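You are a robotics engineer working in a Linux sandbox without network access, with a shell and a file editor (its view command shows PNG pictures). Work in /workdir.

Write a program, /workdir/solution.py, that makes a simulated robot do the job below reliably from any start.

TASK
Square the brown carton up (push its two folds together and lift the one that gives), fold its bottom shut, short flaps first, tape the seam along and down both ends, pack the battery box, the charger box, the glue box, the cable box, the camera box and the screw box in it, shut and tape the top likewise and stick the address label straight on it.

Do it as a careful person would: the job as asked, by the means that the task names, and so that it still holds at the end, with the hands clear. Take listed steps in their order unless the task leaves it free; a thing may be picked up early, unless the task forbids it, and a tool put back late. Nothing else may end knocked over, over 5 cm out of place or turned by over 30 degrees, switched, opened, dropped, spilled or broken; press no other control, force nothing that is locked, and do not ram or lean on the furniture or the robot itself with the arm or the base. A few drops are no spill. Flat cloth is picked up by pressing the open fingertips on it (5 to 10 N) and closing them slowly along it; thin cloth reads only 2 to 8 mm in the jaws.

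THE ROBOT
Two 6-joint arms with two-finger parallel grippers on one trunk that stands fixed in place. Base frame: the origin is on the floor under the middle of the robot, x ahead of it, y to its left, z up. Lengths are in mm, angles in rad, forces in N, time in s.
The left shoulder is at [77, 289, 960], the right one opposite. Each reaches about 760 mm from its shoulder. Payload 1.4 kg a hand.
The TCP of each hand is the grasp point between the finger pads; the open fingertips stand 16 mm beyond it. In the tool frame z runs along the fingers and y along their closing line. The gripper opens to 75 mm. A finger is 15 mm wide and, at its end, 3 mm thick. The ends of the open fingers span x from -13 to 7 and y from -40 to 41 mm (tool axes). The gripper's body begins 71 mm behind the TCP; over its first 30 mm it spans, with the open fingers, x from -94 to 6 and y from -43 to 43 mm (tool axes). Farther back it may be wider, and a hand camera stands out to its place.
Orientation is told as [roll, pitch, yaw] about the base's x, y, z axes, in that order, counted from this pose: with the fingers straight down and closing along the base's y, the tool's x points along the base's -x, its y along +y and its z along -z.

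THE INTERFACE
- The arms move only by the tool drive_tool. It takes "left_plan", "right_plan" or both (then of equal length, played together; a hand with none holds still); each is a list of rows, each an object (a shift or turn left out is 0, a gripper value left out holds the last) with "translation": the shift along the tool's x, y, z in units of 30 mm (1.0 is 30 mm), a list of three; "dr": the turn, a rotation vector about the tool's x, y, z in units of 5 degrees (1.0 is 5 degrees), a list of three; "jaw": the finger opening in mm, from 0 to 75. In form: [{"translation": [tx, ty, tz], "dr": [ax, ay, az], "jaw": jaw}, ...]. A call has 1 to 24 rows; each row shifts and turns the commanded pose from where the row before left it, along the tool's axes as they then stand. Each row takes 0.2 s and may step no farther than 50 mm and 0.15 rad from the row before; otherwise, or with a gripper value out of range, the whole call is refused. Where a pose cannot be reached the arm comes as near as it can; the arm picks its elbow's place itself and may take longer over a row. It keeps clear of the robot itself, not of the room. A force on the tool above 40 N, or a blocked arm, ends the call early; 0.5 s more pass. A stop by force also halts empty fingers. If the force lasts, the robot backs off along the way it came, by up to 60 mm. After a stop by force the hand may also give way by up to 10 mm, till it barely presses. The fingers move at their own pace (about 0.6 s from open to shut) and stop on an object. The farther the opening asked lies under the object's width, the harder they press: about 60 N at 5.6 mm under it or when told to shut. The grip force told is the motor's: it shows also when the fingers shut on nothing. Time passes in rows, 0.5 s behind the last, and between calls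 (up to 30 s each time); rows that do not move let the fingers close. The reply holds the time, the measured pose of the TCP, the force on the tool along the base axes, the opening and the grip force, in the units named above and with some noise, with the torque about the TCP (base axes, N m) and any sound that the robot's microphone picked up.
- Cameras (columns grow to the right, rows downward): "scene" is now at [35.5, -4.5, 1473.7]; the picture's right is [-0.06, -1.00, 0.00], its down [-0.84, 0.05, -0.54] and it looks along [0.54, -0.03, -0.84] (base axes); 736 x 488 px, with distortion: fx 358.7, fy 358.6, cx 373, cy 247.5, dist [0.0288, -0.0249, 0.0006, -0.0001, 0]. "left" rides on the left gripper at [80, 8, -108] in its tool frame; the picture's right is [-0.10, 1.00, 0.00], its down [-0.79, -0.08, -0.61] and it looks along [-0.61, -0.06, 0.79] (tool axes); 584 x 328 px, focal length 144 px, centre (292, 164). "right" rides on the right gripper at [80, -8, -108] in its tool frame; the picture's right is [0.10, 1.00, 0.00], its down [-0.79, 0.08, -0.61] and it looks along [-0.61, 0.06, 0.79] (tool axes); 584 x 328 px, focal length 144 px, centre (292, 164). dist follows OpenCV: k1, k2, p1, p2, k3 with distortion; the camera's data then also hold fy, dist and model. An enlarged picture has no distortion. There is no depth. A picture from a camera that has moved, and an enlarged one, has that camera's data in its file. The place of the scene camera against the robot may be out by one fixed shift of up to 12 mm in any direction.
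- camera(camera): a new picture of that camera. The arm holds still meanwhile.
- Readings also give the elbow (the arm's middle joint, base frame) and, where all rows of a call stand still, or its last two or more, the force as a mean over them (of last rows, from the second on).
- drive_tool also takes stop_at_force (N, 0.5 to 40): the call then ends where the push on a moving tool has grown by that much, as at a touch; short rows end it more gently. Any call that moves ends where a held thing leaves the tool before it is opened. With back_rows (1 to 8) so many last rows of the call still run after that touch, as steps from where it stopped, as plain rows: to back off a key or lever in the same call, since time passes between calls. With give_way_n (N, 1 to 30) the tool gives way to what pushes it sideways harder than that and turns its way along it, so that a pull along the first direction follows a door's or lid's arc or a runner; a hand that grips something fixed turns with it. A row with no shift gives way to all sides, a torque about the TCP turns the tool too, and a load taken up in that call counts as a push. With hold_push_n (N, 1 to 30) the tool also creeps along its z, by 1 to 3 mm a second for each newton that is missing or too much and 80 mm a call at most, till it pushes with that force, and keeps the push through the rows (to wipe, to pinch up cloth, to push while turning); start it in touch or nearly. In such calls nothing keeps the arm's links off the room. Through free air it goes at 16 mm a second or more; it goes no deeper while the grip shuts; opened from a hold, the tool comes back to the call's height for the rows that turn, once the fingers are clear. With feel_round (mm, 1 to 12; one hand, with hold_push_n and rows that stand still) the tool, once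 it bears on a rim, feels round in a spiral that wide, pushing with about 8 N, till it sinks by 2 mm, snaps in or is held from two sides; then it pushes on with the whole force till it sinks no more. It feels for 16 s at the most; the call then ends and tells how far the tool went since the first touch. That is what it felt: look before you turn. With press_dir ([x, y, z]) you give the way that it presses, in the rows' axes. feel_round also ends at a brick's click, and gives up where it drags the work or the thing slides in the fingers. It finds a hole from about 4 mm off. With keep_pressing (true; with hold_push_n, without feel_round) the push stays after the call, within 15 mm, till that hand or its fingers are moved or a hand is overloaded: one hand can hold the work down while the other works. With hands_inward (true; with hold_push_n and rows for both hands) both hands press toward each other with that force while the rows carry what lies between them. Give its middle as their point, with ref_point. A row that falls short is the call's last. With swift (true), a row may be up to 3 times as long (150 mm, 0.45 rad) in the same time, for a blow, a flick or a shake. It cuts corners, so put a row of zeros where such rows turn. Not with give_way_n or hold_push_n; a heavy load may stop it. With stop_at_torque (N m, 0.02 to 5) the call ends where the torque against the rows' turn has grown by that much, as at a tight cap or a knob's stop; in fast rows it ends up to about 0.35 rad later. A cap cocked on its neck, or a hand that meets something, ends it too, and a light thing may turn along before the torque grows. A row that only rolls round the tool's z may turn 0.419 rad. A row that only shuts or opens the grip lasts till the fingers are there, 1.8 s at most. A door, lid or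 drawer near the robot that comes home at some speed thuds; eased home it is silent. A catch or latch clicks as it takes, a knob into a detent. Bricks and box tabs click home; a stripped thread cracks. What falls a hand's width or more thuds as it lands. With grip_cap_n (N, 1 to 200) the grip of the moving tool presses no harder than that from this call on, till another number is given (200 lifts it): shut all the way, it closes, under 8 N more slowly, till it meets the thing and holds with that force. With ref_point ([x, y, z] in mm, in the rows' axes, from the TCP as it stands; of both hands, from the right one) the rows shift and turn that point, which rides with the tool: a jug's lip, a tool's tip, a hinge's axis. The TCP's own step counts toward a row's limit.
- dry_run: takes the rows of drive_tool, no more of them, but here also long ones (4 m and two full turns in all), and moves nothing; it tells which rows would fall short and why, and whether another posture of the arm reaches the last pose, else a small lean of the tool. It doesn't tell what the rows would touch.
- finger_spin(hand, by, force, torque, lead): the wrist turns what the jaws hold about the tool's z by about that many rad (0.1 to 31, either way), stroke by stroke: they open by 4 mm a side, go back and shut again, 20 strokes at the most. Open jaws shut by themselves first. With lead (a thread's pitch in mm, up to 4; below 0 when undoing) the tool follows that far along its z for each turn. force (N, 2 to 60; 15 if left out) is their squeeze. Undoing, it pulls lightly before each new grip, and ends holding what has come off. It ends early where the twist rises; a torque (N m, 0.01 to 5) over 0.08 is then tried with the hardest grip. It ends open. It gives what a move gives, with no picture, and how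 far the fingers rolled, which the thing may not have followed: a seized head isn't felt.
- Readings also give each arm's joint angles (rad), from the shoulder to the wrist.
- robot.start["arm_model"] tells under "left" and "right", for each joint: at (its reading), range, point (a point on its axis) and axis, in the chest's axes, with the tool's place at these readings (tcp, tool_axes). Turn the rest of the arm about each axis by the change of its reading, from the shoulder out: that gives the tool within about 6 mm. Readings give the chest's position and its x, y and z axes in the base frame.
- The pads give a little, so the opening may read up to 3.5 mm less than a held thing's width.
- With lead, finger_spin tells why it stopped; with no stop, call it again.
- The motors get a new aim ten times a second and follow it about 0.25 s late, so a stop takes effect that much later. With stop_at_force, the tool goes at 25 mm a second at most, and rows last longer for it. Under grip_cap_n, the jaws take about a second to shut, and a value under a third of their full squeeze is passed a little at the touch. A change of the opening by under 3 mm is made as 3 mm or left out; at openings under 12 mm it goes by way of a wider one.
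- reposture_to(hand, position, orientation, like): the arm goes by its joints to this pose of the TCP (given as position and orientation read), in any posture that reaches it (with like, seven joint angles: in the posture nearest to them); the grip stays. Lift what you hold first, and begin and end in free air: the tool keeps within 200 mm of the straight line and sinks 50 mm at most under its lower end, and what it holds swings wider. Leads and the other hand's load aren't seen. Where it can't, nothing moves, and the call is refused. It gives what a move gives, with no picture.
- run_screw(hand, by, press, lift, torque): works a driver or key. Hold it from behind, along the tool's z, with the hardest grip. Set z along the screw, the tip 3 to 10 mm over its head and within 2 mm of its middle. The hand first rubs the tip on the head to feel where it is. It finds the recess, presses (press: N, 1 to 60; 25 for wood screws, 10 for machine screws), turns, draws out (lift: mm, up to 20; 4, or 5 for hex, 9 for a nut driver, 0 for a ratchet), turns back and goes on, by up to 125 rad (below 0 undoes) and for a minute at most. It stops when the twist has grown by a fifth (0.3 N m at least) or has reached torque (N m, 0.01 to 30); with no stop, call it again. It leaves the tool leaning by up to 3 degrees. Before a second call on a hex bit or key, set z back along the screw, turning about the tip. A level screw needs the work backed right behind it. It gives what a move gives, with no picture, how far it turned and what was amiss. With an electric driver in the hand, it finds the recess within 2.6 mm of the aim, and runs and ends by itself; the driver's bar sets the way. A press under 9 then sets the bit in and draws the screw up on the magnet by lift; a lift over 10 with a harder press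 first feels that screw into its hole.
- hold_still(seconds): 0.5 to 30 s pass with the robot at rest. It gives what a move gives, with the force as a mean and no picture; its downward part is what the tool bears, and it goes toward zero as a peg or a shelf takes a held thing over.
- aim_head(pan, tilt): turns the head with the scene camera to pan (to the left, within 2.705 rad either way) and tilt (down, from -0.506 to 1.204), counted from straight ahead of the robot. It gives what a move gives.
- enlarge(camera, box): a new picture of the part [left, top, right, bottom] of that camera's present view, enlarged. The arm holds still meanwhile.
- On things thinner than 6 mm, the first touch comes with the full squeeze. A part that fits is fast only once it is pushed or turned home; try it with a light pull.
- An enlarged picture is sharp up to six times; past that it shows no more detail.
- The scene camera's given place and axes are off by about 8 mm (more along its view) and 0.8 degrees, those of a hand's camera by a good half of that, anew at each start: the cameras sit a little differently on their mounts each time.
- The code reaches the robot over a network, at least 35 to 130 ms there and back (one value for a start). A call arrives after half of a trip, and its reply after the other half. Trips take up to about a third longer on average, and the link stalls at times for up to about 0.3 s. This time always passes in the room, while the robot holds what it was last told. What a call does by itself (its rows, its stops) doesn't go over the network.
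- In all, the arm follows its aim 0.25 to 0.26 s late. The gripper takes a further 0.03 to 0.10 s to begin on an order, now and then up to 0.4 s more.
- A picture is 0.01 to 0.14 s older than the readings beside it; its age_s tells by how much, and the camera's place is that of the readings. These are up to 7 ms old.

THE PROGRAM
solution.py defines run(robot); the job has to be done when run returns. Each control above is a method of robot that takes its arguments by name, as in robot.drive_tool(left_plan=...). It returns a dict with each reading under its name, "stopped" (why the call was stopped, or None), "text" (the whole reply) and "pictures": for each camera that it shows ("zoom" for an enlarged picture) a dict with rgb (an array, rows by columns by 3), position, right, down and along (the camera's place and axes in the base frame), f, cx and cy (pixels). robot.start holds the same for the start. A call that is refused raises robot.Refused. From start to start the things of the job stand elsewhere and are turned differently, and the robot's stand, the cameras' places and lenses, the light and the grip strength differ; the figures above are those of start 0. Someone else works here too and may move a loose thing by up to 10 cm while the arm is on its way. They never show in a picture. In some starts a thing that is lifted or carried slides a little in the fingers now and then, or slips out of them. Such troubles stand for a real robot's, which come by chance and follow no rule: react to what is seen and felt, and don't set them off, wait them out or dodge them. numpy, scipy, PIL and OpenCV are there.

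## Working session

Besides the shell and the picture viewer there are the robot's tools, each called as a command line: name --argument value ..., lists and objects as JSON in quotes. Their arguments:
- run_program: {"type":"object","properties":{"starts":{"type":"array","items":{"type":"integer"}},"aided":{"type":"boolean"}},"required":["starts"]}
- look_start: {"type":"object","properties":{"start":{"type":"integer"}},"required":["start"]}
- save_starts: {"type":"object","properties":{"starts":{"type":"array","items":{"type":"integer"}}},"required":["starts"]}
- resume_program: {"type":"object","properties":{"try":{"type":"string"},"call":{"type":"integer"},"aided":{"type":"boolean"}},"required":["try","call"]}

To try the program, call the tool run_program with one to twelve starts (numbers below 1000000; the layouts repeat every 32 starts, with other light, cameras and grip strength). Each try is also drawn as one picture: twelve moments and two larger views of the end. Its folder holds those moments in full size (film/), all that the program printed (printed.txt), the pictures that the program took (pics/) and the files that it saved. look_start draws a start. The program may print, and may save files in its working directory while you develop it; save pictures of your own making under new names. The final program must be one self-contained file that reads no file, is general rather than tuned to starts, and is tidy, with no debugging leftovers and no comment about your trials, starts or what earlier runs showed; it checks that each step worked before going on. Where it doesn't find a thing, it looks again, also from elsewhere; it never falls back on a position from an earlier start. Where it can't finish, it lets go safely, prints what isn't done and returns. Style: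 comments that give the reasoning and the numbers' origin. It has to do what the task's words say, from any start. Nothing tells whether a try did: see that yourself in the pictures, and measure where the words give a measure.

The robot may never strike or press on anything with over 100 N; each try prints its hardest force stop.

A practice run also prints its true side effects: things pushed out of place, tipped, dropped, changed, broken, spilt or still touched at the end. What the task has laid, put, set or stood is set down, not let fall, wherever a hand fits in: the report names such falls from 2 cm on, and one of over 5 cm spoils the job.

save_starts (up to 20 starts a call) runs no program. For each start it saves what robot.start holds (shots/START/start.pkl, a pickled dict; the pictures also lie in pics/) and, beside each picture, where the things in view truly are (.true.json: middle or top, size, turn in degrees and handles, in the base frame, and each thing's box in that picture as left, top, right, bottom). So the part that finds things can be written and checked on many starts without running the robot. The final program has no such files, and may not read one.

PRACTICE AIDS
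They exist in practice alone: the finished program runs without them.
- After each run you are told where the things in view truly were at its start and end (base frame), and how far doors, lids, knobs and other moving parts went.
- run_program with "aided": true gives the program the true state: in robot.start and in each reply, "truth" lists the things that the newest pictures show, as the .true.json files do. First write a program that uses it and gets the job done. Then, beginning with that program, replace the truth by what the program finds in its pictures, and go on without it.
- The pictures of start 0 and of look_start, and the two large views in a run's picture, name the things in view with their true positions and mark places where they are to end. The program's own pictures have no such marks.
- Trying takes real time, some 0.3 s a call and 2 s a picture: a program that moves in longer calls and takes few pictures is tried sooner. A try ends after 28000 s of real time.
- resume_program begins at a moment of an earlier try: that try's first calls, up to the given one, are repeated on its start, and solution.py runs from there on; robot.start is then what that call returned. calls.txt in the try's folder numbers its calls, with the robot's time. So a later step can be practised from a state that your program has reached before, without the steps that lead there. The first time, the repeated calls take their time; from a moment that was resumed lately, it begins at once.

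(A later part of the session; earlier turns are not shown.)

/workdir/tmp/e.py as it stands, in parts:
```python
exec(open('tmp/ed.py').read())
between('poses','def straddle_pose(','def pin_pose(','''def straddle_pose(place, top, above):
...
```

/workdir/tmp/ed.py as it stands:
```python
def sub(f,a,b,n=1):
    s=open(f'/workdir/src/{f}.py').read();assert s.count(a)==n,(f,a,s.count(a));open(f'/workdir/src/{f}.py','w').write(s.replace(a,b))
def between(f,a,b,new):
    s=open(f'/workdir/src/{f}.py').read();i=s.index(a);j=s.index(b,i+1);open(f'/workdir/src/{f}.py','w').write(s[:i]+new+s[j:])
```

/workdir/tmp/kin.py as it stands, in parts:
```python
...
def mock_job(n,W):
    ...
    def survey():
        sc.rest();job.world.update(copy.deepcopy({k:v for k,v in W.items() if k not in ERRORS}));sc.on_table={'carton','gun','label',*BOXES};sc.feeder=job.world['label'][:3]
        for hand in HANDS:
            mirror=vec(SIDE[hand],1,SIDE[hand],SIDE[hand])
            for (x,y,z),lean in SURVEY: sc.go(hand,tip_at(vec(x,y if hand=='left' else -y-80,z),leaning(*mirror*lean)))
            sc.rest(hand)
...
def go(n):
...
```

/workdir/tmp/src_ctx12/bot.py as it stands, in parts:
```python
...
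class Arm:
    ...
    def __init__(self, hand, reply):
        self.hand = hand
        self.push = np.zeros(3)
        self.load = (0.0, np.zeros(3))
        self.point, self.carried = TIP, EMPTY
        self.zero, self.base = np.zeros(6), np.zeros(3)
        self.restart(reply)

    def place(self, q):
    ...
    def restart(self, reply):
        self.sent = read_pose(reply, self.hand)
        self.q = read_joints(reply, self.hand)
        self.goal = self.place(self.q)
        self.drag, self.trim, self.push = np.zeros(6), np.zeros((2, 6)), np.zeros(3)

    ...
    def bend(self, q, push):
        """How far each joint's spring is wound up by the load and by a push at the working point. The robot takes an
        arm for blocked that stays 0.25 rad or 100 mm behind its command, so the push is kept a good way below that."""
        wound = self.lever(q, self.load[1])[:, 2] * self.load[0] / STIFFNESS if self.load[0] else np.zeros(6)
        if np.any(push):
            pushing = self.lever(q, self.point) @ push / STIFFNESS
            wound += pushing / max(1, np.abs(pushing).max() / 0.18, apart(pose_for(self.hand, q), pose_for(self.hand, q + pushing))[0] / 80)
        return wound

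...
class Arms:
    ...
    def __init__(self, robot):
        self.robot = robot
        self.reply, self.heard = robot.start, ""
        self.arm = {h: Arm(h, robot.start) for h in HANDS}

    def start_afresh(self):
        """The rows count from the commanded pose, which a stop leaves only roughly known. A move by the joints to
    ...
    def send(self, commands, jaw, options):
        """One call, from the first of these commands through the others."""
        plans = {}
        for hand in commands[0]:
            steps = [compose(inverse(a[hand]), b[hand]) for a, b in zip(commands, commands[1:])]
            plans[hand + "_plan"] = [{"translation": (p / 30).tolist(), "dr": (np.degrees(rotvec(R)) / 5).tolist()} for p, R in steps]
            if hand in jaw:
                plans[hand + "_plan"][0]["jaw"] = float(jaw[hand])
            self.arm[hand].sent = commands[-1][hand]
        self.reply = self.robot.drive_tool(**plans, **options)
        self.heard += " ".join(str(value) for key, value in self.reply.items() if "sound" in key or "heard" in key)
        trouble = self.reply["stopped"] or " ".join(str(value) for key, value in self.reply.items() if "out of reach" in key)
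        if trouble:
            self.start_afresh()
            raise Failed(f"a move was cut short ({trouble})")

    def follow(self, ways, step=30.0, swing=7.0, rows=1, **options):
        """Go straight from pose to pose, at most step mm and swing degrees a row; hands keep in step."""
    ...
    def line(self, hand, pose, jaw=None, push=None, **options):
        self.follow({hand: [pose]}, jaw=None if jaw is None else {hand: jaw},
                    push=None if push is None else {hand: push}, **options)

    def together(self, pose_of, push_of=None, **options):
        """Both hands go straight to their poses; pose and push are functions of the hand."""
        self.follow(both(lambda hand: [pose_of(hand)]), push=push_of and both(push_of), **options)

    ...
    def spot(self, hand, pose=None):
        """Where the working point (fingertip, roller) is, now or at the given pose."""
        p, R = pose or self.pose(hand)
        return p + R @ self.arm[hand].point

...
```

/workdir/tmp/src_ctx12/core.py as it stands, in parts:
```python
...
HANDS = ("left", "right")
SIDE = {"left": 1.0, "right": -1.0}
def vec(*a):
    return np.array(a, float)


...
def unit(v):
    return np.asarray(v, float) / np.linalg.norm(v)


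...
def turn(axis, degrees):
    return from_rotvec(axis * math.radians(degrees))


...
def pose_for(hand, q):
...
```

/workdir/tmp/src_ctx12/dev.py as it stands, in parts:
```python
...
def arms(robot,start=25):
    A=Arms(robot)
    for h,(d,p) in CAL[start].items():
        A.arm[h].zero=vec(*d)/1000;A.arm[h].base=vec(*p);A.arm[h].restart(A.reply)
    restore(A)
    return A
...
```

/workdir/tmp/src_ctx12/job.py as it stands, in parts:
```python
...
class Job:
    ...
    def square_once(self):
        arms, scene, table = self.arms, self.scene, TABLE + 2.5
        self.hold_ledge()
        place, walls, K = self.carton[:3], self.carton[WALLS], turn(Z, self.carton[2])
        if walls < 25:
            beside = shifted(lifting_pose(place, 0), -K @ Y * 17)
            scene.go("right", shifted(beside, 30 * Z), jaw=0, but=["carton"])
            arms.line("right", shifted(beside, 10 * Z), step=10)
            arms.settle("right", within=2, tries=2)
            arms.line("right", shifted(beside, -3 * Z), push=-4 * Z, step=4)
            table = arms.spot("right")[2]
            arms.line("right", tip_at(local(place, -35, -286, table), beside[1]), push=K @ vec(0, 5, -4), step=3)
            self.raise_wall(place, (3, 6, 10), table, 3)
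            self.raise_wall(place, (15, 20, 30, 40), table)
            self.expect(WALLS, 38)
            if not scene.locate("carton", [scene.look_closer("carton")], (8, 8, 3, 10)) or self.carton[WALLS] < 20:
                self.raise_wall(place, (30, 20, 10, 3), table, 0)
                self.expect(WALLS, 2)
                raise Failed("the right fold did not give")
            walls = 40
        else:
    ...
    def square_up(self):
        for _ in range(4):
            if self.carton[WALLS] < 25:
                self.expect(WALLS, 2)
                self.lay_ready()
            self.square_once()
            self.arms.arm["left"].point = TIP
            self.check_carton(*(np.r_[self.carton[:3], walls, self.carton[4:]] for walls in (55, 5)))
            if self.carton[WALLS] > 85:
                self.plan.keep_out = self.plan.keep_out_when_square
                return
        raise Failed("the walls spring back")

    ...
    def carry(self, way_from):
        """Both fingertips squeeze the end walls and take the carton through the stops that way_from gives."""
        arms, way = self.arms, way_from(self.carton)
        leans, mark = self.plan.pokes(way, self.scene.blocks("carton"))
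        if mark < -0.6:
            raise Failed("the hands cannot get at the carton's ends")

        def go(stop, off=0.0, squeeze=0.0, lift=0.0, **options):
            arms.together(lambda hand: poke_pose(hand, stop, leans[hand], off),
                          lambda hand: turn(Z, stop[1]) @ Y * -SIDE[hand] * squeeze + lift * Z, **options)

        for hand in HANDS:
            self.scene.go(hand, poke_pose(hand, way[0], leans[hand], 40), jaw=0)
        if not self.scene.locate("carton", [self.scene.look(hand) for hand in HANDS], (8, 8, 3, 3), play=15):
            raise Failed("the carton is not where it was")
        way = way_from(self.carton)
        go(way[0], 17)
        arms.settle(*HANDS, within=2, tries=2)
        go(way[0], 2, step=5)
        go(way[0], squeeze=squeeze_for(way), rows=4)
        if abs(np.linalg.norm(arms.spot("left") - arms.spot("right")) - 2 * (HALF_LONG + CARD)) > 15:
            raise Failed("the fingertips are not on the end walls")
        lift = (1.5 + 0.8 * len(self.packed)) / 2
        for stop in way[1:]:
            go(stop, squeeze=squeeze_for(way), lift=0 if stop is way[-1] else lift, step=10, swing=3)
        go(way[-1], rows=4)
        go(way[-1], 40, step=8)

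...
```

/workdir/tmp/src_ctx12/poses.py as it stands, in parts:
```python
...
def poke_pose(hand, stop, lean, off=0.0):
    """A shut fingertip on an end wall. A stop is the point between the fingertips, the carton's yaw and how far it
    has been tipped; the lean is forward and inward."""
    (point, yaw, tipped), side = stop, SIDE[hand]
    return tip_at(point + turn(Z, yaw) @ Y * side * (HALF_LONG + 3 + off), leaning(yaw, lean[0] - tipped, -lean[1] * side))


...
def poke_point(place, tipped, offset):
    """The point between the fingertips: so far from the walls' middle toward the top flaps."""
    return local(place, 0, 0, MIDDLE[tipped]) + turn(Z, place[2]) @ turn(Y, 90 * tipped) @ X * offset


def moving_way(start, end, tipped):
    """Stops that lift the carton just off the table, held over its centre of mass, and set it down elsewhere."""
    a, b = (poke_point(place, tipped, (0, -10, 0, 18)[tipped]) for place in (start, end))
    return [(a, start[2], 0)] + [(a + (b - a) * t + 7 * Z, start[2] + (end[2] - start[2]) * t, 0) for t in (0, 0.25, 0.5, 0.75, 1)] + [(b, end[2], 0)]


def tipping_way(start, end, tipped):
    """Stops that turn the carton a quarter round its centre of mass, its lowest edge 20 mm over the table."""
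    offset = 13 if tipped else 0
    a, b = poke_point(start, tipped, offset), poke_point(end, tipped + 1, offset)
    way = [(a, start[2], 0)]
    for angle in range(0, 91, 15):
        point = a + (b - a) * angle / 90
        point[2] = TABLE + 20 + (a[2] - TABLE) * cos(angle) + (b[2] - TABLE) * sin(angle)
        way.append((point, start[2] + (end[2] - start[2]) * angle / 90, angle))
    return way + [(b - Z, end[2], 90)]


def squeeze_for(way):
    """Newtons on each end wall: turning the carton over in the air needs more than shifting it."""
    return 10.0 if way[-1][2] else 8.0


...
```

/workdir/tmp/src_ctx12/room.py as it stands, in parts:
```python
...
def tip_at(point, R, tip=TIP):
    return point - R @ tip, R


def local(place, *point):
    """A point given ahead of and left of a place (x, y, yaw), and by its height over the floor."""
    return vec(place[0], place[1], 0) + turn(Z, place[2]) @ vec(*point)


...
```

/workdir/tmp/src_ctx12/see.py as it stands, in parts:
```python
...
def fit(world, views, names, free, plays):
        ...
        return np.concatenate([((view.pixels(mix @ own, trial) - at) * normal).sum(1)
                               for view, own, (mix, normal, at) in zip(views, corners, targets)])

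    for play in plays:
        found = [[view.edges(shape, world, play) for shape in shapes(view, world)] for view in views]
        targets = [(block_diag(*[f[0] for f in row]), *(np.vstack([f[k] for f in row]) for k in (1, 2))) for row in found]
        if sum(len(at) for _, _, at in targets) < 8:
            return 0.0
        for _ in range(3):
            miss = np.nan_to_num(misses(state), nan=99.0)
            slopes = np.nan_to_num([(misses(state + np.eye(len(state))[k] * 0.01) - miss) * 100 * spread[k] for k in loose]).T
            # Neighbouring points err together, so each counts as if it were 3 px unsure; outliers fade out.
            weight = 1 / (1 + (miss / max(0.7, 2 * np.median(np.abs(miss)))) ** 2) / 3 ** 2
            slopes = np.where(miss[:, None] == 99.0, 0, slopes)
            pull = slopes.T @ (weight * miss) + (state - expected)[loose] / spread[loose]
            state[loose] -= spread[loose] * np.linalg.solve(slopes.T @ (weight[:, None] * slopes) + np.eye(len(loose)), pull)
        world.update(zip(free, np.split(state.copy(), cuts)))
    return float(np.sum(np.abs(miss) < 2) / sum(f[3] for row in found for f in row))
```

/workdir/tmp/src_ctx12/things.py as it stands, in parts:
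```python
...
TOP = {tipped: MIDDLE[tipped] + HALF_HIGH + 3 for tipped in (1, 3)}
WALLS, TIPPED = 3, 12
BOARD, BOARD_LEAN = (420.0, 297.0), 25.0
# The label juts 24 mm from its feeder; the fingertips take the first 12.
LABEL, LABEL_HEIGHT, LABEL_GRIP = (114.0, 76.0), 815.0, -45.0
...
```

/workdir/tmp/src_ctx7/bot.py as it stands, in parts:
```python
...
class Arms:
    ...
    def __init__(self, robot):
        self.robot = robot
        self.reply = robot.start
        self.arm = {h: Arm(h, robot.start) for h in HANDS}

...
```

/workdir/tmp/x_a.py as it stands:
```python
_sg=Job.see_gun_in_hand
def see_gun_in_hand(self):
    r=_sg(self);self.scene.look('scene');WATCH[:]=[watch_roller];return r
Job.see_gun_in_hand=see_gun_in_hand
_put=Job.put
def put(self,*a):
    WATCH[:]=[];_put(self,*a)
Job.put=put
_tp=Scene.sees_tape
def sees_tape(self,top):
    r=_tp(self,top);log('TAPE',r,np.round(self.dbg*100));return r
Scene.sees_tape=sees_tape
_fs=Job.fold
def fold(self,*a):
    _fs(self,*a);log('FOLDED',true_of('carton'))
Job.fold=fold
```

resume_program --try "runs/072_start19" --call 91 --aided true

```text
start 19: the program ran to its end; ended at 418 s after 171 calls; force stops 4, the hardest at 40 N; side effects: none; picture: runs/079_start19/film.png
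truly, at the start (base frame, mm): battery box middle [333.0, 139.0, 749.0], turned -29.0 degrees; brown carton inside top [439.0, -35.0, 828.0], turned -75.0 degrees; charger box middle [343.0, 254.0, 757.0], turned -23.0 degrees; glue box middle [514.0, 265.0, 753.0], turned 80.0 degrees; cable box middle [321.0, 376.0, 752.0], turned -53.0 degrees; camera box middle [673.0, 101.0, 751.0], turned -119.0 degrees; screw box middle [441.0, 265.0, 750.0], turned 91.0 degrees; address label middle [633.0, 225.0, 815.0], turned -80.0 degrees; brown carton left bottom flap middle [386.0, -13.0, 749.0], turned to 0.0 degrees (shut 90.0, open 0.0); brown carton front bottom flap middle [391.0, -48.0, 742.0], turned to 0.0 degrees (shut 90.0, open 0.0); brown carton left wall middle [473.0, 11.0, 749.0], turned to 2.0 degrees (shut 90.0, open 0.0); brown carton back bottom flap middle [436.0, -212.0, 752.0], turned to 0.0 degrees (shut 90.0, open 0.0); brown carton back wall middle [526.0, -187.0, 752.0], turned to 178.0 degrees (shut 90.0, open 0.0); brown carton left top flap middle [560.0, 34.0, 749.0], turned to 0.0 degrees (shut 90.0, open 0.0); label feeder middle [659.0, 230.0, 777.0], turned -80.0 degrees; brown carton back top flap middle [617.0, -163.0, 752.0], turned to 0.0 degrees (shut 90.0, open 0.0)
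truly, at the end (base frame, mm): brown carton middle [495.0, -38.0, 742.0], turned -90.0 degrees; battery box middle [361.0, 449.0, 749.0], turned -44.0 degrees; brown carton inside top [450.0, -37.0, 828.0], turned -90.0 degrees; charger box middle [343.0, 254.0, 757.0], turned -23.0 degrees; glue box middle [514.0, 265.0, 753.0], turned 80.0 degrees; cable box middle [321.0, 376.0, 752.0], turned -53.0 degrees; camera box middle [410.0, 360.0, 751.0], turned -88.0 degrees; screw box middle [441.0, 265.0, 750.0], turned 91.0 degrees; address label middle [633.0, 225.0, 815.0], turned -80.0 degrees; red tape gun middle [486.0, -544.0, 769.0], turned 18.0 degrees
truly, parts that move: brown carton left bottom flap turns from 90 (shut) to 0 (open) degrees: 0 at the start, -0.6 to 0 on the way, -0.6 at the end; brown carton front bottom flap turns from 90 (shut) to 0 (open) degrees: 0 at the start, -0.1 to 0.1 on the way, 0 at the end; brown carton left wall turns from 90 (shut) to 0 (open) degrees: 2 at the start, 2 to 10.7 on the way, 2 at the end; brown carton back bottom flap turns from 90 (shut) to 0 (open) degrees: 0 at the start, 0 to 0.1 on the way, 0.1 at the end; brown carton back wall turns from 90 (shut) to 0 (open) degrees: 178 at the start, 169.3 to 178 on the way, 178 at the end; brown carton left top flap turns from 90 (shut) to 0 (open) degrees: 0 at the start, 0 to 0 on the way, 0 at the end; brown carton back top flap turns from 90 (shut) to 0 (open) degrees: 0 at the start, 0 to 0.1 on the way, 0.1 at the end; brown carton front top flap turns from 90 (shut) to 0 (open) degrees: 0 at the start, 0 to 0.1 on the way, 0.1 at the end
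(40, 4, 5, 3) [(2, 9), 'right hand): the force on the tool passed its limit at 40 N (the readi', (2, 2), (2, 2)]
(40, 3, 4, 1.5) [(2, 9), (2, 2), (2, 2), (2, 2)]
(50, 3, 4, 1.5) [(2, 11), (2, 2), (2, 2), (2, 2)]
(50, 2, 3, 1.5) [(2, 10), (2, 2), (2, 2), (2, 2)]
(50, 4, 5, 3) ['right hand): the force on the tool passed its limit at 40 N (the readi', 'right hand): the force on the tool passed its limit at 40 N (the readi', 'right hand): the force on the tool passed its limit at 40 N (the readi', (2, 2)]
Not done: square the carton up; turn its bottom up; fold the bottom flaps; tape the bottom; stand it upright; pack the battery box; pack the charger box; pack the glue box; pack the cable box; pack the camera box; pack the screw box; fold the top flaps; tape the top; stick the label on
```

```bash
cd /workdir && grep -A200 -m1 VAR runs/079_start19/log.txt | cut -c1-110 | sed -n '1,62p'
```

```text
[ 34  207] VAR (40, 4, 5, 3)
[ 35  211] m13 r:[ 449 -365  771] lag[ 1 -3  1] P[0 0 0] w0  lw=2.0 F[-7.  3.  2.]
[ 36  212] m2 r:[ 447 -364  750] lag[ 3 -3  2] P[0 0 0] w0  lw=2.0 F[ 1. -1.  1.]
[ 37  213] m4 r:[ 449 -367  737] lag[1 0 2] P[ 0  0 -4] w0  lw=2.0 F[-3.  1.  6.]
[ 38  214] m1 r:[ 450 -366  738] lag[ 0  2 -1] P[ 0  1 -4] w0  lw=2.0 F[ 2. -7.  4.]
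[ 39  215] m1 r:[ 450 -365  739] lag[ 0  4 -2] P[ 0  1 -4] w0  lw=2.0 F[ 3. -6.  4.]
[ 40  216] m1 r:[ 450 -364  739] lag[ 0  5 -1] P[ 0  2 -4] w0  lw=2.0 F[ 2. -6.  4.]
[ 41  216] m1 r:[ 450 -356  739] lag[ 0  0 -1] P[ 0  3 -4] w0  lw=2.0 F[ 3. -5.  3.]
[ 42  217] m1 r:[ 450 -349  740] lag[ 0 -4 -2] P[ 0  4 -4] w0  lw=2.0 F[ 0. -1.  1.]
[ 43  218] m1 r:[ 449 -346  739] lag[ 1 -4 -1] P[ 0  4 -4] w0  lw=2.0 F[ 3. -7.  3.]
[ 44  219] m1 r:[ 449 -346  739] lag[ 1 -1 -2] P[ 0  5 -4] w0  lw=2.0 F[ 3. -9.  3.]
[ 45  220] m5 r:[ 452 -343  762] lag[-1  1 -3] P[0 2 3] w0  lw=9.4 F[ 4. -5. -2.]
[ 46  222] m5 r:[ 448 -356  740] lag[ 2 -2  0] P[0 0 0] w0  lw=2.0 F[-5.  3.  2.]
[ 47  223] m3 r:[ 451 -375  753] lag[ 0 -1  1] P[0 0 0] w0  lw=2.0 F[-3.  2.  1.]
[ 47  223] VAR (40, 3, 4, 1.5)
[ 48  224] m1 r:[ 447 -367  749] lag[3 0 3] P[0 0 0] w0  lw=2.0 F[ 2. -2. -2.]
[ 49  225] m4 r:[ 448 -367  738] lag[2 0 1] P[ 0  0 -3] w0  lw=2.0 F[-4. -1.  6.]
[ 50  229] m14 r:[ 448 -344  739] lag[ 1 -3 -1] P[ 0  4 -3] w0  lw=2.0 F[ 2. -7.  3.]
[ 51  230] m5 r:[ 451 -341  761] lag[ 0 -1 -2] P[0 2 3] w0  lw=9.3 F[ 1. -4. -2.]
[ 52  232] m5 r:[ 448 -356  740] lag[ 1 -1  0] P[0 0 0] w0  lw=2.0 F[-4.  2.  1.]
[ 53  233] m3 r:[ 450 -375  754] lag[ 0 -2  0] P[0 0 0] w0  lw=2.0 F[-1.  1.  0.]
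[ 53  233] VAR (50, 3, 4, 1.5)
[ 54  234] m2 r:[ 449 -366  752] lag[ 1 -2  0] P[0 0 0] w0  lw=2.0 F[-5.  4.  1.]
[ 55  235] m4 r:[ 452 -368  739] lag[-2  1  0] P[ 0  0 -3] w0  lw=2.0 F[-2.  2.  5.]
[ 56  239] m14 r:[ 450 -343  740] lag[ 0 -4 -1] P[ 0  4 -3] w0  lw=2.0 F[-0. -3.  1.]
[ 57  240] m5 r:[ 450 -340  766] lag[ 1 -2 -5] P[0 2 3] w0  lw=10.7 F[ 2. -3. -2.]
[ 58  242] m5 r:[ 449 -356  741] lag[ 0 -1  1] P[0 0 0] w0  lw=2.0 F[-4.  4.  1.]
[ 59  243] m3 r:[ 450 -375  754] lag[ 1 -1  0] P[0 0 0] w0  lw=2.0 F[-2.  2.  1.]
[ 59  243] VAR (50, 2, 3, 1.5)
[ 60  244] m1 r:[ 448 -367  751] lag[ 2 -1  1] P[0 0 0] w0  lw=2.0 F[ 6. -5. -2.]
[ 61  246] m4 r:[ 449 -366  739] lag[ 1 -1  0] P[ 0  0 -2] w0  lw=2.0 F[-2.  1.  4.]
[ 62  249] m14 r:[ 450 -344  740] lag[-1 -3 -1] P[ 0  3 -2] w0  lw=2.1 F[ 2. -5.  1.]
[ 63  250] m5 r:[ 450 -340  765] lag[ 1 -2 -4] P[0 2 3] w0  lw=10.4 F[-2. -2. -2.]
[ 64  252] m5 r:[ 449 -356  742] lag[ 1 -1  1] P[0 0 0] w0  lw=2.0 F[-4.  4.  1.]
[ 65  253] m3 r:[ 450 -375  754] lag[ 0 -1  0] P[0 0 0] w0  lw=2.0 F[-5.  5.  2.]
[ 65  253] VAR (50, 4, 5, 3)
[ 66  254] m1 r:[ 447 -367  749] lag[3 0 3] P[0 0 0] w0  lw=2.0 F[ 6. -4. -3.]
[ 67  256] m4 r:[ 453 -369  738] lag[-3  2  1] P[ 0  0 -4] w0  lw=2.0 F[-4.  2.  6.]
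[ 70  259] m7 r:[ 451 -353  744] lag[0 0 0] P[0 0 0] w0  lw=2.0 F[0. 0. 0.]
[ 71  260] m4 r:[ 451 -376  753] lag[-1  0  1] P[0 0 0] w0  lw=2.0 F[-5.  3.  2.]
[ 72  262] m5 l:[348 -77 743] lag[ 0 -3  2] P[  2   0 -10] w0  lw=2.0 F[-4.  4.  2.]
[ 72  262] VAR (40, 4, 5, 3)
[ 73  263] m2 r:[ 449 -367  751] lag[1 0 1] P[0 0 0] w0  lw=2.0 F[ 4. -4. -1.]
[ 74  264] m4 r:[ 446 -370  738] lag[4 2 1] P[ 0  0 -4] w0  lw=2.0 F[-3. -0.  6.]
[ 77  268] m7 r:[ 447 -361  740] lag[0 0 0] P[0 0 0] w0  lw=2.0 F[ 0.  0. -0.]
[ 78  269] m3 r:[ 450 -376  753] lag[ 0 -1  1] P[0 0 0] w0  lw=2.0 F[-3.  3.  2.]
[ 79  270] m5 l:[345 -76 740] lag[ 3 -5  5] P[  2   0 -10] w0  lw=2.0 F[-2.  2.  2.]
[ 79  270] VAR (40, 3, 4, 1.5)
[ 80  271] m1 r:[ 449 -367  750] lag[1 0 2] P[0 0 0] w0  lw=2.0 F[ 6. -4. -3.]
[ 81  273] m4 r:[ 446 -367  738] lag[ 4 -1  1] P[ 0  0 -3] w0  lw=2.0 F[-3.  0.  5.]
[ 82  276] m14 r:[ 446 -340  740] lag[ 3 -8 -1] P[ 0  4 -3] w0  lw=2.0 F[-2. -0.  0.]
[ 83  278] m5 r:[ 449 -328  771] lag[  2 -14 -11] P[0 2 3] w0  lw=2.0 F[-1.  0.  0.]
[ 84  279] m5 r:[ 447 -356  743] lag[ 3 -1 -2] P[0 0 0] w0  lw=2.0 F[-1.  0.  0.]
[ 85  281] m3 r:[ 449 -376  754] lag[1 0 0] P[0 0 0] w0  lw=2.0 F[-3.  1.  0.]
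[ 85  281] VAR (50, 3, 4, 1.5)
[ 86  282] m2 r:[ 450 -367  751] lag[0 0 1] P[0 0 0] w0  lw=2.0 F[-5.  5.  3.]
[ 87  283] m4 r:[ 452 -370  740] lag[-2  3 -1] P[ 0  0 -3] w0  lw=2.0 F[-2.  1.  5.]
[ 88  286] m14 r:[ 450 -342  741] lag[ 0 -5 -1] P[ 0  4 -3] w0  lw=2.0 F[-1. -0.  1.]
[ 89  288] m5 r:[ 448 -328  777] lag[  3 -13 -16] P[0 2 3] w0  lw=2.0 F[ 6. -4. -2.]
[ 90  290] m5 r:[ 447 -356  744] lag[ 3 -1 -1] P[0 0 0] w0  lw=2.0 F[-2.  2.  1.]
[ 91  291] m3 r:[ 450 -376  753] lag[1 0 1] P[0 0 0] w0  lw=2.0 F[-4.  3.  2.]
[ 91  291] VAR (50, 2, 3, 1.5)
```

```bash
cd /workdir && python3 - <<'E'
exec(open('tmp/ed.py').read())
sub('job','''push=-4 * Z, step=4)
            table = arms.spot("right")[2]
            arms.line("right", tip_at(local(place, -35, -286, table), beside[1]), push=K @ vec(0, 5, -4), step=3)
''','''push=-3 * Z, step=4)
            table = arms.spot("right")[2]
            # Slowly, or the fingertip sticks on the table and then jumps at the card.
            arms.line("right", tip_at(local(place, -35, -286, table), beside[1]), push=K @ vec(0, 4, -3), step=1.5)
''')
between('job','''        def go(stop, off=0.0, squeeze=0.0''','''        for hand in HANDS:
            self.scene.go(hand, poke_pose''','''        def go(stop, off=0.0, squeeze=0.0, effort=lambda hand: 0, **options):
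            arms.together(lambda hand: poke_pose(hand, stop, leans[hand], off),
                          lambda hand: turn(Z, stop[1]) @ Y * -SIDE[hand] * squeeze + effort(hand), **options)

        def share(last, stop, hand):
            """Each hand bears half the weight in the air, and half the friction, a third of that, on the table."""
            half = (CARTON_WEIGHT + BOX_WEIGHT * len(self.packed)) / 2
            if way[1][0][2] > way[0][0][2] + 1:
                return half * Z * (stop is not way[-1])
            return half / 3 * unit(poke_pose(hand, stop, leans[hand])[0] - poke_pose(hand, last, leans[hand])[0])

''')
between('job','''        lift = (1.5 + 0.8''','''        go(way[-1], rows=4)''','''        for last, stop in zip(way, way[1:]):
            go(stop, squeeze=squeeze_for(way), effort=functools.partial(share, last, stop), step=10, swing=3)
''')
between('poses','''def moving_way(''','''def tipping_way(''','''def moving_way(start, end, tipped):
    """Stops that take the carton elsewhere, held over its centre of mass. On its taped bottom it is slid, as it may
    be too heavy for the fingertips; else it is lifted a little, so that no open flap catches on the table."""
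    a, b = (poke_point(place, tipped, (0, -10, 0, 18)[tipped]) for place in (start, end))
    way = [(a + (b - a) * t, start[2] + (end[2] - start[2]) * t, 0) for t in (0, 0.25, 0.5, 0.75, 1)]
    return way if tipped == 3 else [way[0], *((point + 7 * Z, yaw, 0) for point, yaw, _ in way), way[-1]]


''')
sub('things','''WALLS, TIPPED = 3, 12
''','''WALLS, TIPPED = 3, 12
CARTON_WEIGHT, BOX_WEIGHT = 1.5, 0.8
''')
sub('bot','''        self.zero, self.base = np.zeros(6), np.zeros(3)
        self.restart(reply)''','''        self.zero, self.base = np.zeros(6), np.zeros(3)
        self.longest_lead = 78.0
        self.restart(reply)''')
sub('bot','''pose_for(self.hand, q + pushing))[0] / 80)''','''pose_for(self.hand, q + pushing))[0] / self.longest_lead)''')
sub('bot','''        self.heard += " ".join(str(value) for key, value in self.reply.items() if "sound" in key or "heard" in key)
''','')
sub('bot','''self.reply, self.heard = robot.start, ""''','''self.reply = robot.start''')
sub('bot','''        if trouble:
            self.start_afresh()''','''        if trouble:
            for hand in commands[0]:
                if "blocked" in trouble and hand in trouble:
                    self.arm[hand].longest_lead -= 5
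            self.start_afresh()''')
sub('job','''        for _ in range(3):
            try:
                step()''','''        for _ in range(4):
            try:
                step()''')
E
grep -n 'heard' src/*.py tmp/kin.py tmp/x_*.py | head; cat tmp/kin.py
```

```text
src/dbg.py:64:            r['stopped'] or '', *(v for k, v in r.items() if 'sound' in k or 'heard' in k or 'reach' in k), *(w(self) for w in WATCH))
"""kinematic mock of the whole job: kin.py [-v] N.."""
exec(open('/workdir/tmp/v2.py').read())
import copy,traceback
from scipy.spatial.transform import Rotation as Rot
VERB='-v' in sys.argv
class Mock:
    class Refused(Exception): pass
    def __init__(s,n):
        s.start=pickle.load(open(f'/workdir/shots/{n%32}/start.pkl','rb'))
        s.r=dict(s.start);s.n=0;s.rows=0;s.pics=0;s.worst={}
        s.P={h:read_pose(s.start,h) for h in HANDS}
    def note(s,key,val):
        k=(s.step,key)
        if val<s.worst.get(k,(1e9,))[0]: s.worst[k]=(val,s.where())
    def where(s):
        return '>'.join(f.name for f in traceback.extract_stack() if f.name in vars(Job) and f.name not in('attempt','__init__'))
    def drive_tool(s,left_plan=None,right_plan=None,**k):
        s.n+=1;r=dict(s.r);job=s.job;s.rows+=len(left_plan or right_plan)
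        for h,pl in (('left',left_plan),('right',right_plan)):
            if not pl: continue
            assert len(pl)<=24
            p,R=s.P[h]
            for i,row in enumerate(pl):
                t=np.array(row.get('translation',[0,0,0]))*30;d=np.radians(np.array(row.get('dr',[0,0,0]))*5)
                assert np.linalg.norm(t)<=50 and np.linalg.norm(d)<=.15,(t,d)
                p=p+R@t;R=R@from_rotvec(d)
                if 'jaw' in row:
                    r[h+'_width']=row['jaw']
                    fr=[f for f in sys._current_frames().values()][0]
                    while fr and fr.f_code.co_name!='take': fr=fr.f_back
                    if row['jaw']==0 and fr and hand_for(fr.f_locals['name'])==h: r[h+'_width']=fr.f_locals['width']-2
                s.note(h+' reach',reach(h,p,R)*100)
                s.note(h+' stand',gap(arm_balls(h,(p,R),0),STAND))
            s.P[h]=(p,R)
            a=job.arms.arm[h];q=joints_for(h,p,R)
            q=a.q
            pp,RR=pose_for(h,q)
            r[h+'_joint angles']=list(np.insert(q,2,0))
            r[h+'_position']=list(pp);r[h+'_orientation']=list(Rot.from_matrix(RR@DOWN.T).as_euler('xyz'))
        r["sound"]="rip";s.r=r;return r
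    def reposture_to(s,**k): return s.r
    def hold_still(s,seconds): s.rows+=seconds*5;return s.r
def mock_job(n,W):
    rob=Mock(n);rob.step='';job=Job(rob);rob.job=job;sc=job.scene
    def pic(*a,**k): rob.pics+=1
    def survey():
        sc.rest();job.world.update(copy.deepcopy({k:v for k,v in W.items() if k not in ERRORS}));sc.on_table={'carton','gun','label',*BOXES};sc.feeder=job.world['label'][:3]
        for hand in HANDS:
            mirror=vec(SIDE[hand],1,SIDE[hand],SIDE[hand])
            for (x,y,z),lean in SURVEY: sc.go(hand,tip_at(vec(x,y if hand=='left' else -y-80,z),leaning(*mirror*lean)))
            sc.rest(hand)
    sc.survey=survey;sc.look=sc.look_closer=sc.aim=sc.see_carton=pic;sc.sees_tape=sc.sees_inside=lambda top:True;sc.locate=lambda *a,**k:True
    play=job.arms.play
    def checked(paths,**k):
        A=job.arms;wh=rob.where()
        for i in range(len(next(iter(paths.values())))):
            B={h:arm_balls(h,paths[h][i] if h in paths else A.goal(h),A.width(h),A.arm[h].carried) for h in HANDS}
            rob.note('arms',gap_between(*(np.delete(B[h],range(len(B[h])-12-len(A.arm[h].carried),len(B[h])-12),0) for h in HANDS))-25)
            for h in paths:
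                if 'take_label' not in wh: rob.note(h+' fixtures',gap(B[h],sc.fixtures()))
                for name in sc.on_table-{'carton','label'}:
                    if not wh.endswith('take') and not wh.endswith('put'): rob.note(h+' '+name,gap(B[h],[sc.block_of(name)]))
                if 'carton' in sc.on_table and sys._getframe(1).f_code.co_name=='go' and not sys._getframe(1).f_locals['but']: rob.note(h+' carton',gap(B[h],[sc.block_of('carton')]))
        play(paths,**k)
    job.arms.play=checked
    for nm in ("put","slide_flat","carry","draw_in"):
        def wrapf(f,nm):
            def g(*a):
                if VERB: print('    ',nm,*([job.held[a[0]][0],job.world[job.held[a[0]][0]],'->',a[1]] if nm=='put' else a if nm=="slide_flat" else (a[0],job.world[a[0]]) if nm=="draw_in" else ()))
                rob.counts[nm]=rob.counts.get(nm,0)+1
                return f(*a)
            return g
        setattr(job,nm,wrapf(getattr(job,nm),nm))
    rob.counts={}
    return rob,job
def picture(job,tag):
    im=np.full((230,400,3),255,np.uint8);px=lambda p:(int((600-p[1])/3.5),int((900-p[0])/3.5))
    (near,right),(far,left)=job.world['table'];cv2.rectangle(im,px((near,right)),px((far,left)),(180,180,180))
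    if job.plan is not None:
        for b in job.plan.keep_out: cv2.circle(im,px(b),max(1,int(b[3]/3.5)),(220,240,255),-1)
    for m,K,h in job.scene.blocks():
        cv2.polylines(im,[cv2.convexHull(np.array([px(m+K@((2*c-1)*h)) for c in CORNERS]))],True,(200,0,0))
    cv2.putText(im,tag,(5,20),0,.6,(0,0,255),2);return im
def go(n):
    W=pickle.load(open('/workdir/tmp/worlds.pkl','rb'))[n];rob,job=mock_job(n,W);t0=time.time();out=[];ims=[];times=[]
    for name,step in job.steps()+[("gun back",job.return_gun),("free",job.free_hands)]:
        rob.step=name;t1=time.time()
        if VERB: print(name)
        try: step()
        except Failed as e: out.append(f'  FAILED {name}: {e} in '+'>'.join(f.name for f in traceback.extract_tb(e.__traceback__)));break
        finally:
            if name in('look round','make room'): ims.append(picture(job,str(n)))
            if time.time()-t1>12: times.append(f'{name} {time.time()-t1:.0f}s')
    p=job.plan
    head=f'{n}: near {p.near:.0f} tip {p.tipping} tape {p.taping} pack {p.packing} sq {p.squaring} {rob.counts} calls {rob.n} pics {rob.pics} T {rob.rows*.2+rob.n*.6:.0f} cpu {time.time()-t0:.0f} {times}'
    low={}
    for (st,key),(v,wh) in rob.worst.items():
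        if v<(1 if 'reach' in key else -2) and v<low.get((key,wh),(99,))[0]: low[key,wh]=(v,st)
    out+=[f'  {key} {v:.0f} {wh} ({st})' for (key,wh),(v,st) in low.items()]
    return '\n'.join([head]+out),np.hstack(ims) if len(ims)==2 else np.hstack(ims*2)
if __name__=='__main__':
    import multiprocessing as mp
    N=[int(a) for a in sys.argv[1:] if a.isdigit()] or list(pickle.load(open('/workdir/tmp/worlds.pkl','rb')));ims=[]
    for text,im in (mp.Pool(2).imap(go,N) if len(N)>1 else map(go,N)): print(text,flush=True);ims.append(im)
    ims+=[ims[0]*0]*(len(ims)%2);cv2.imwrite('/workdir/tmp/t.png',np.vstack([np.hstack(ims[i:i+2]) for i in range(0,len(ims),2)]))
```

```bash
cd /workdir && ./mk.sh src/dbg.py tmp/x_a.py && OMP_NUM_THREADS=1 timeout 560 python3 -W ignore tmp/kin.py 1 2 3 4 5 6 | cut -c1-220
```

```text
1: near 336 tip [415. -35.   0.] tape [ 440. -105.   44.] pack [415. -35.   0.] sq [ 515. -100.    0.] {'put': 8, 'slide_flat': 1, 'carry': 7} calls 562 pics 88 T 1194 cpu 16 []
2: near 339 tip [415. -35.   0.] tape [ 440. -105.   44.] pack [415. -35.   0.] sq [ 515. -100.    0.] {'put': 8, 'slide_flat': 1, 'carry': 7} calls 564 pics 88 T 1215 cpu 16 []
3: near 216 tip [400. -50.   0.] tape [ 440. -105.   44.] pack [400. -50.   0.] sq [ 455. -240.   -8.] {'put': 9, 'slide_flat': 1, 'carry': 7} calls 576 pics 90 T 1234 cpu 17 []
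4: near 282 tip [400. -50.   0.] tape [ 440. -105.   44.] pack [400. -50.   0.] sq [ 455. -100.    8.] {'put': 8, 'slide_flat': 2, 'carry': 8} calls 591 pics 92 T 1286 cpu 20 []
5: near 237 tip [385. -50.   0.] tape [ 440. -105.   44.] pack [385. -50.   0.] sq [ 440. -260.   -8.] {'put': 9, 'slide_flat': 1, 'carry': 8} calls 588 pics 93 T 1260 cpu 20 []
  right reach 0 square_up>square_once (square the carton up)
6: near 240 tip [400. -50.   0.] tape [ 440. -105.   44.] pack [400. -50.   0.] sq [455. -60.  -8.] {'put': 7, 'slide_flat': 1, 'carry': 7} calls 552 pics 86 T 1184 cpu 15 []
```

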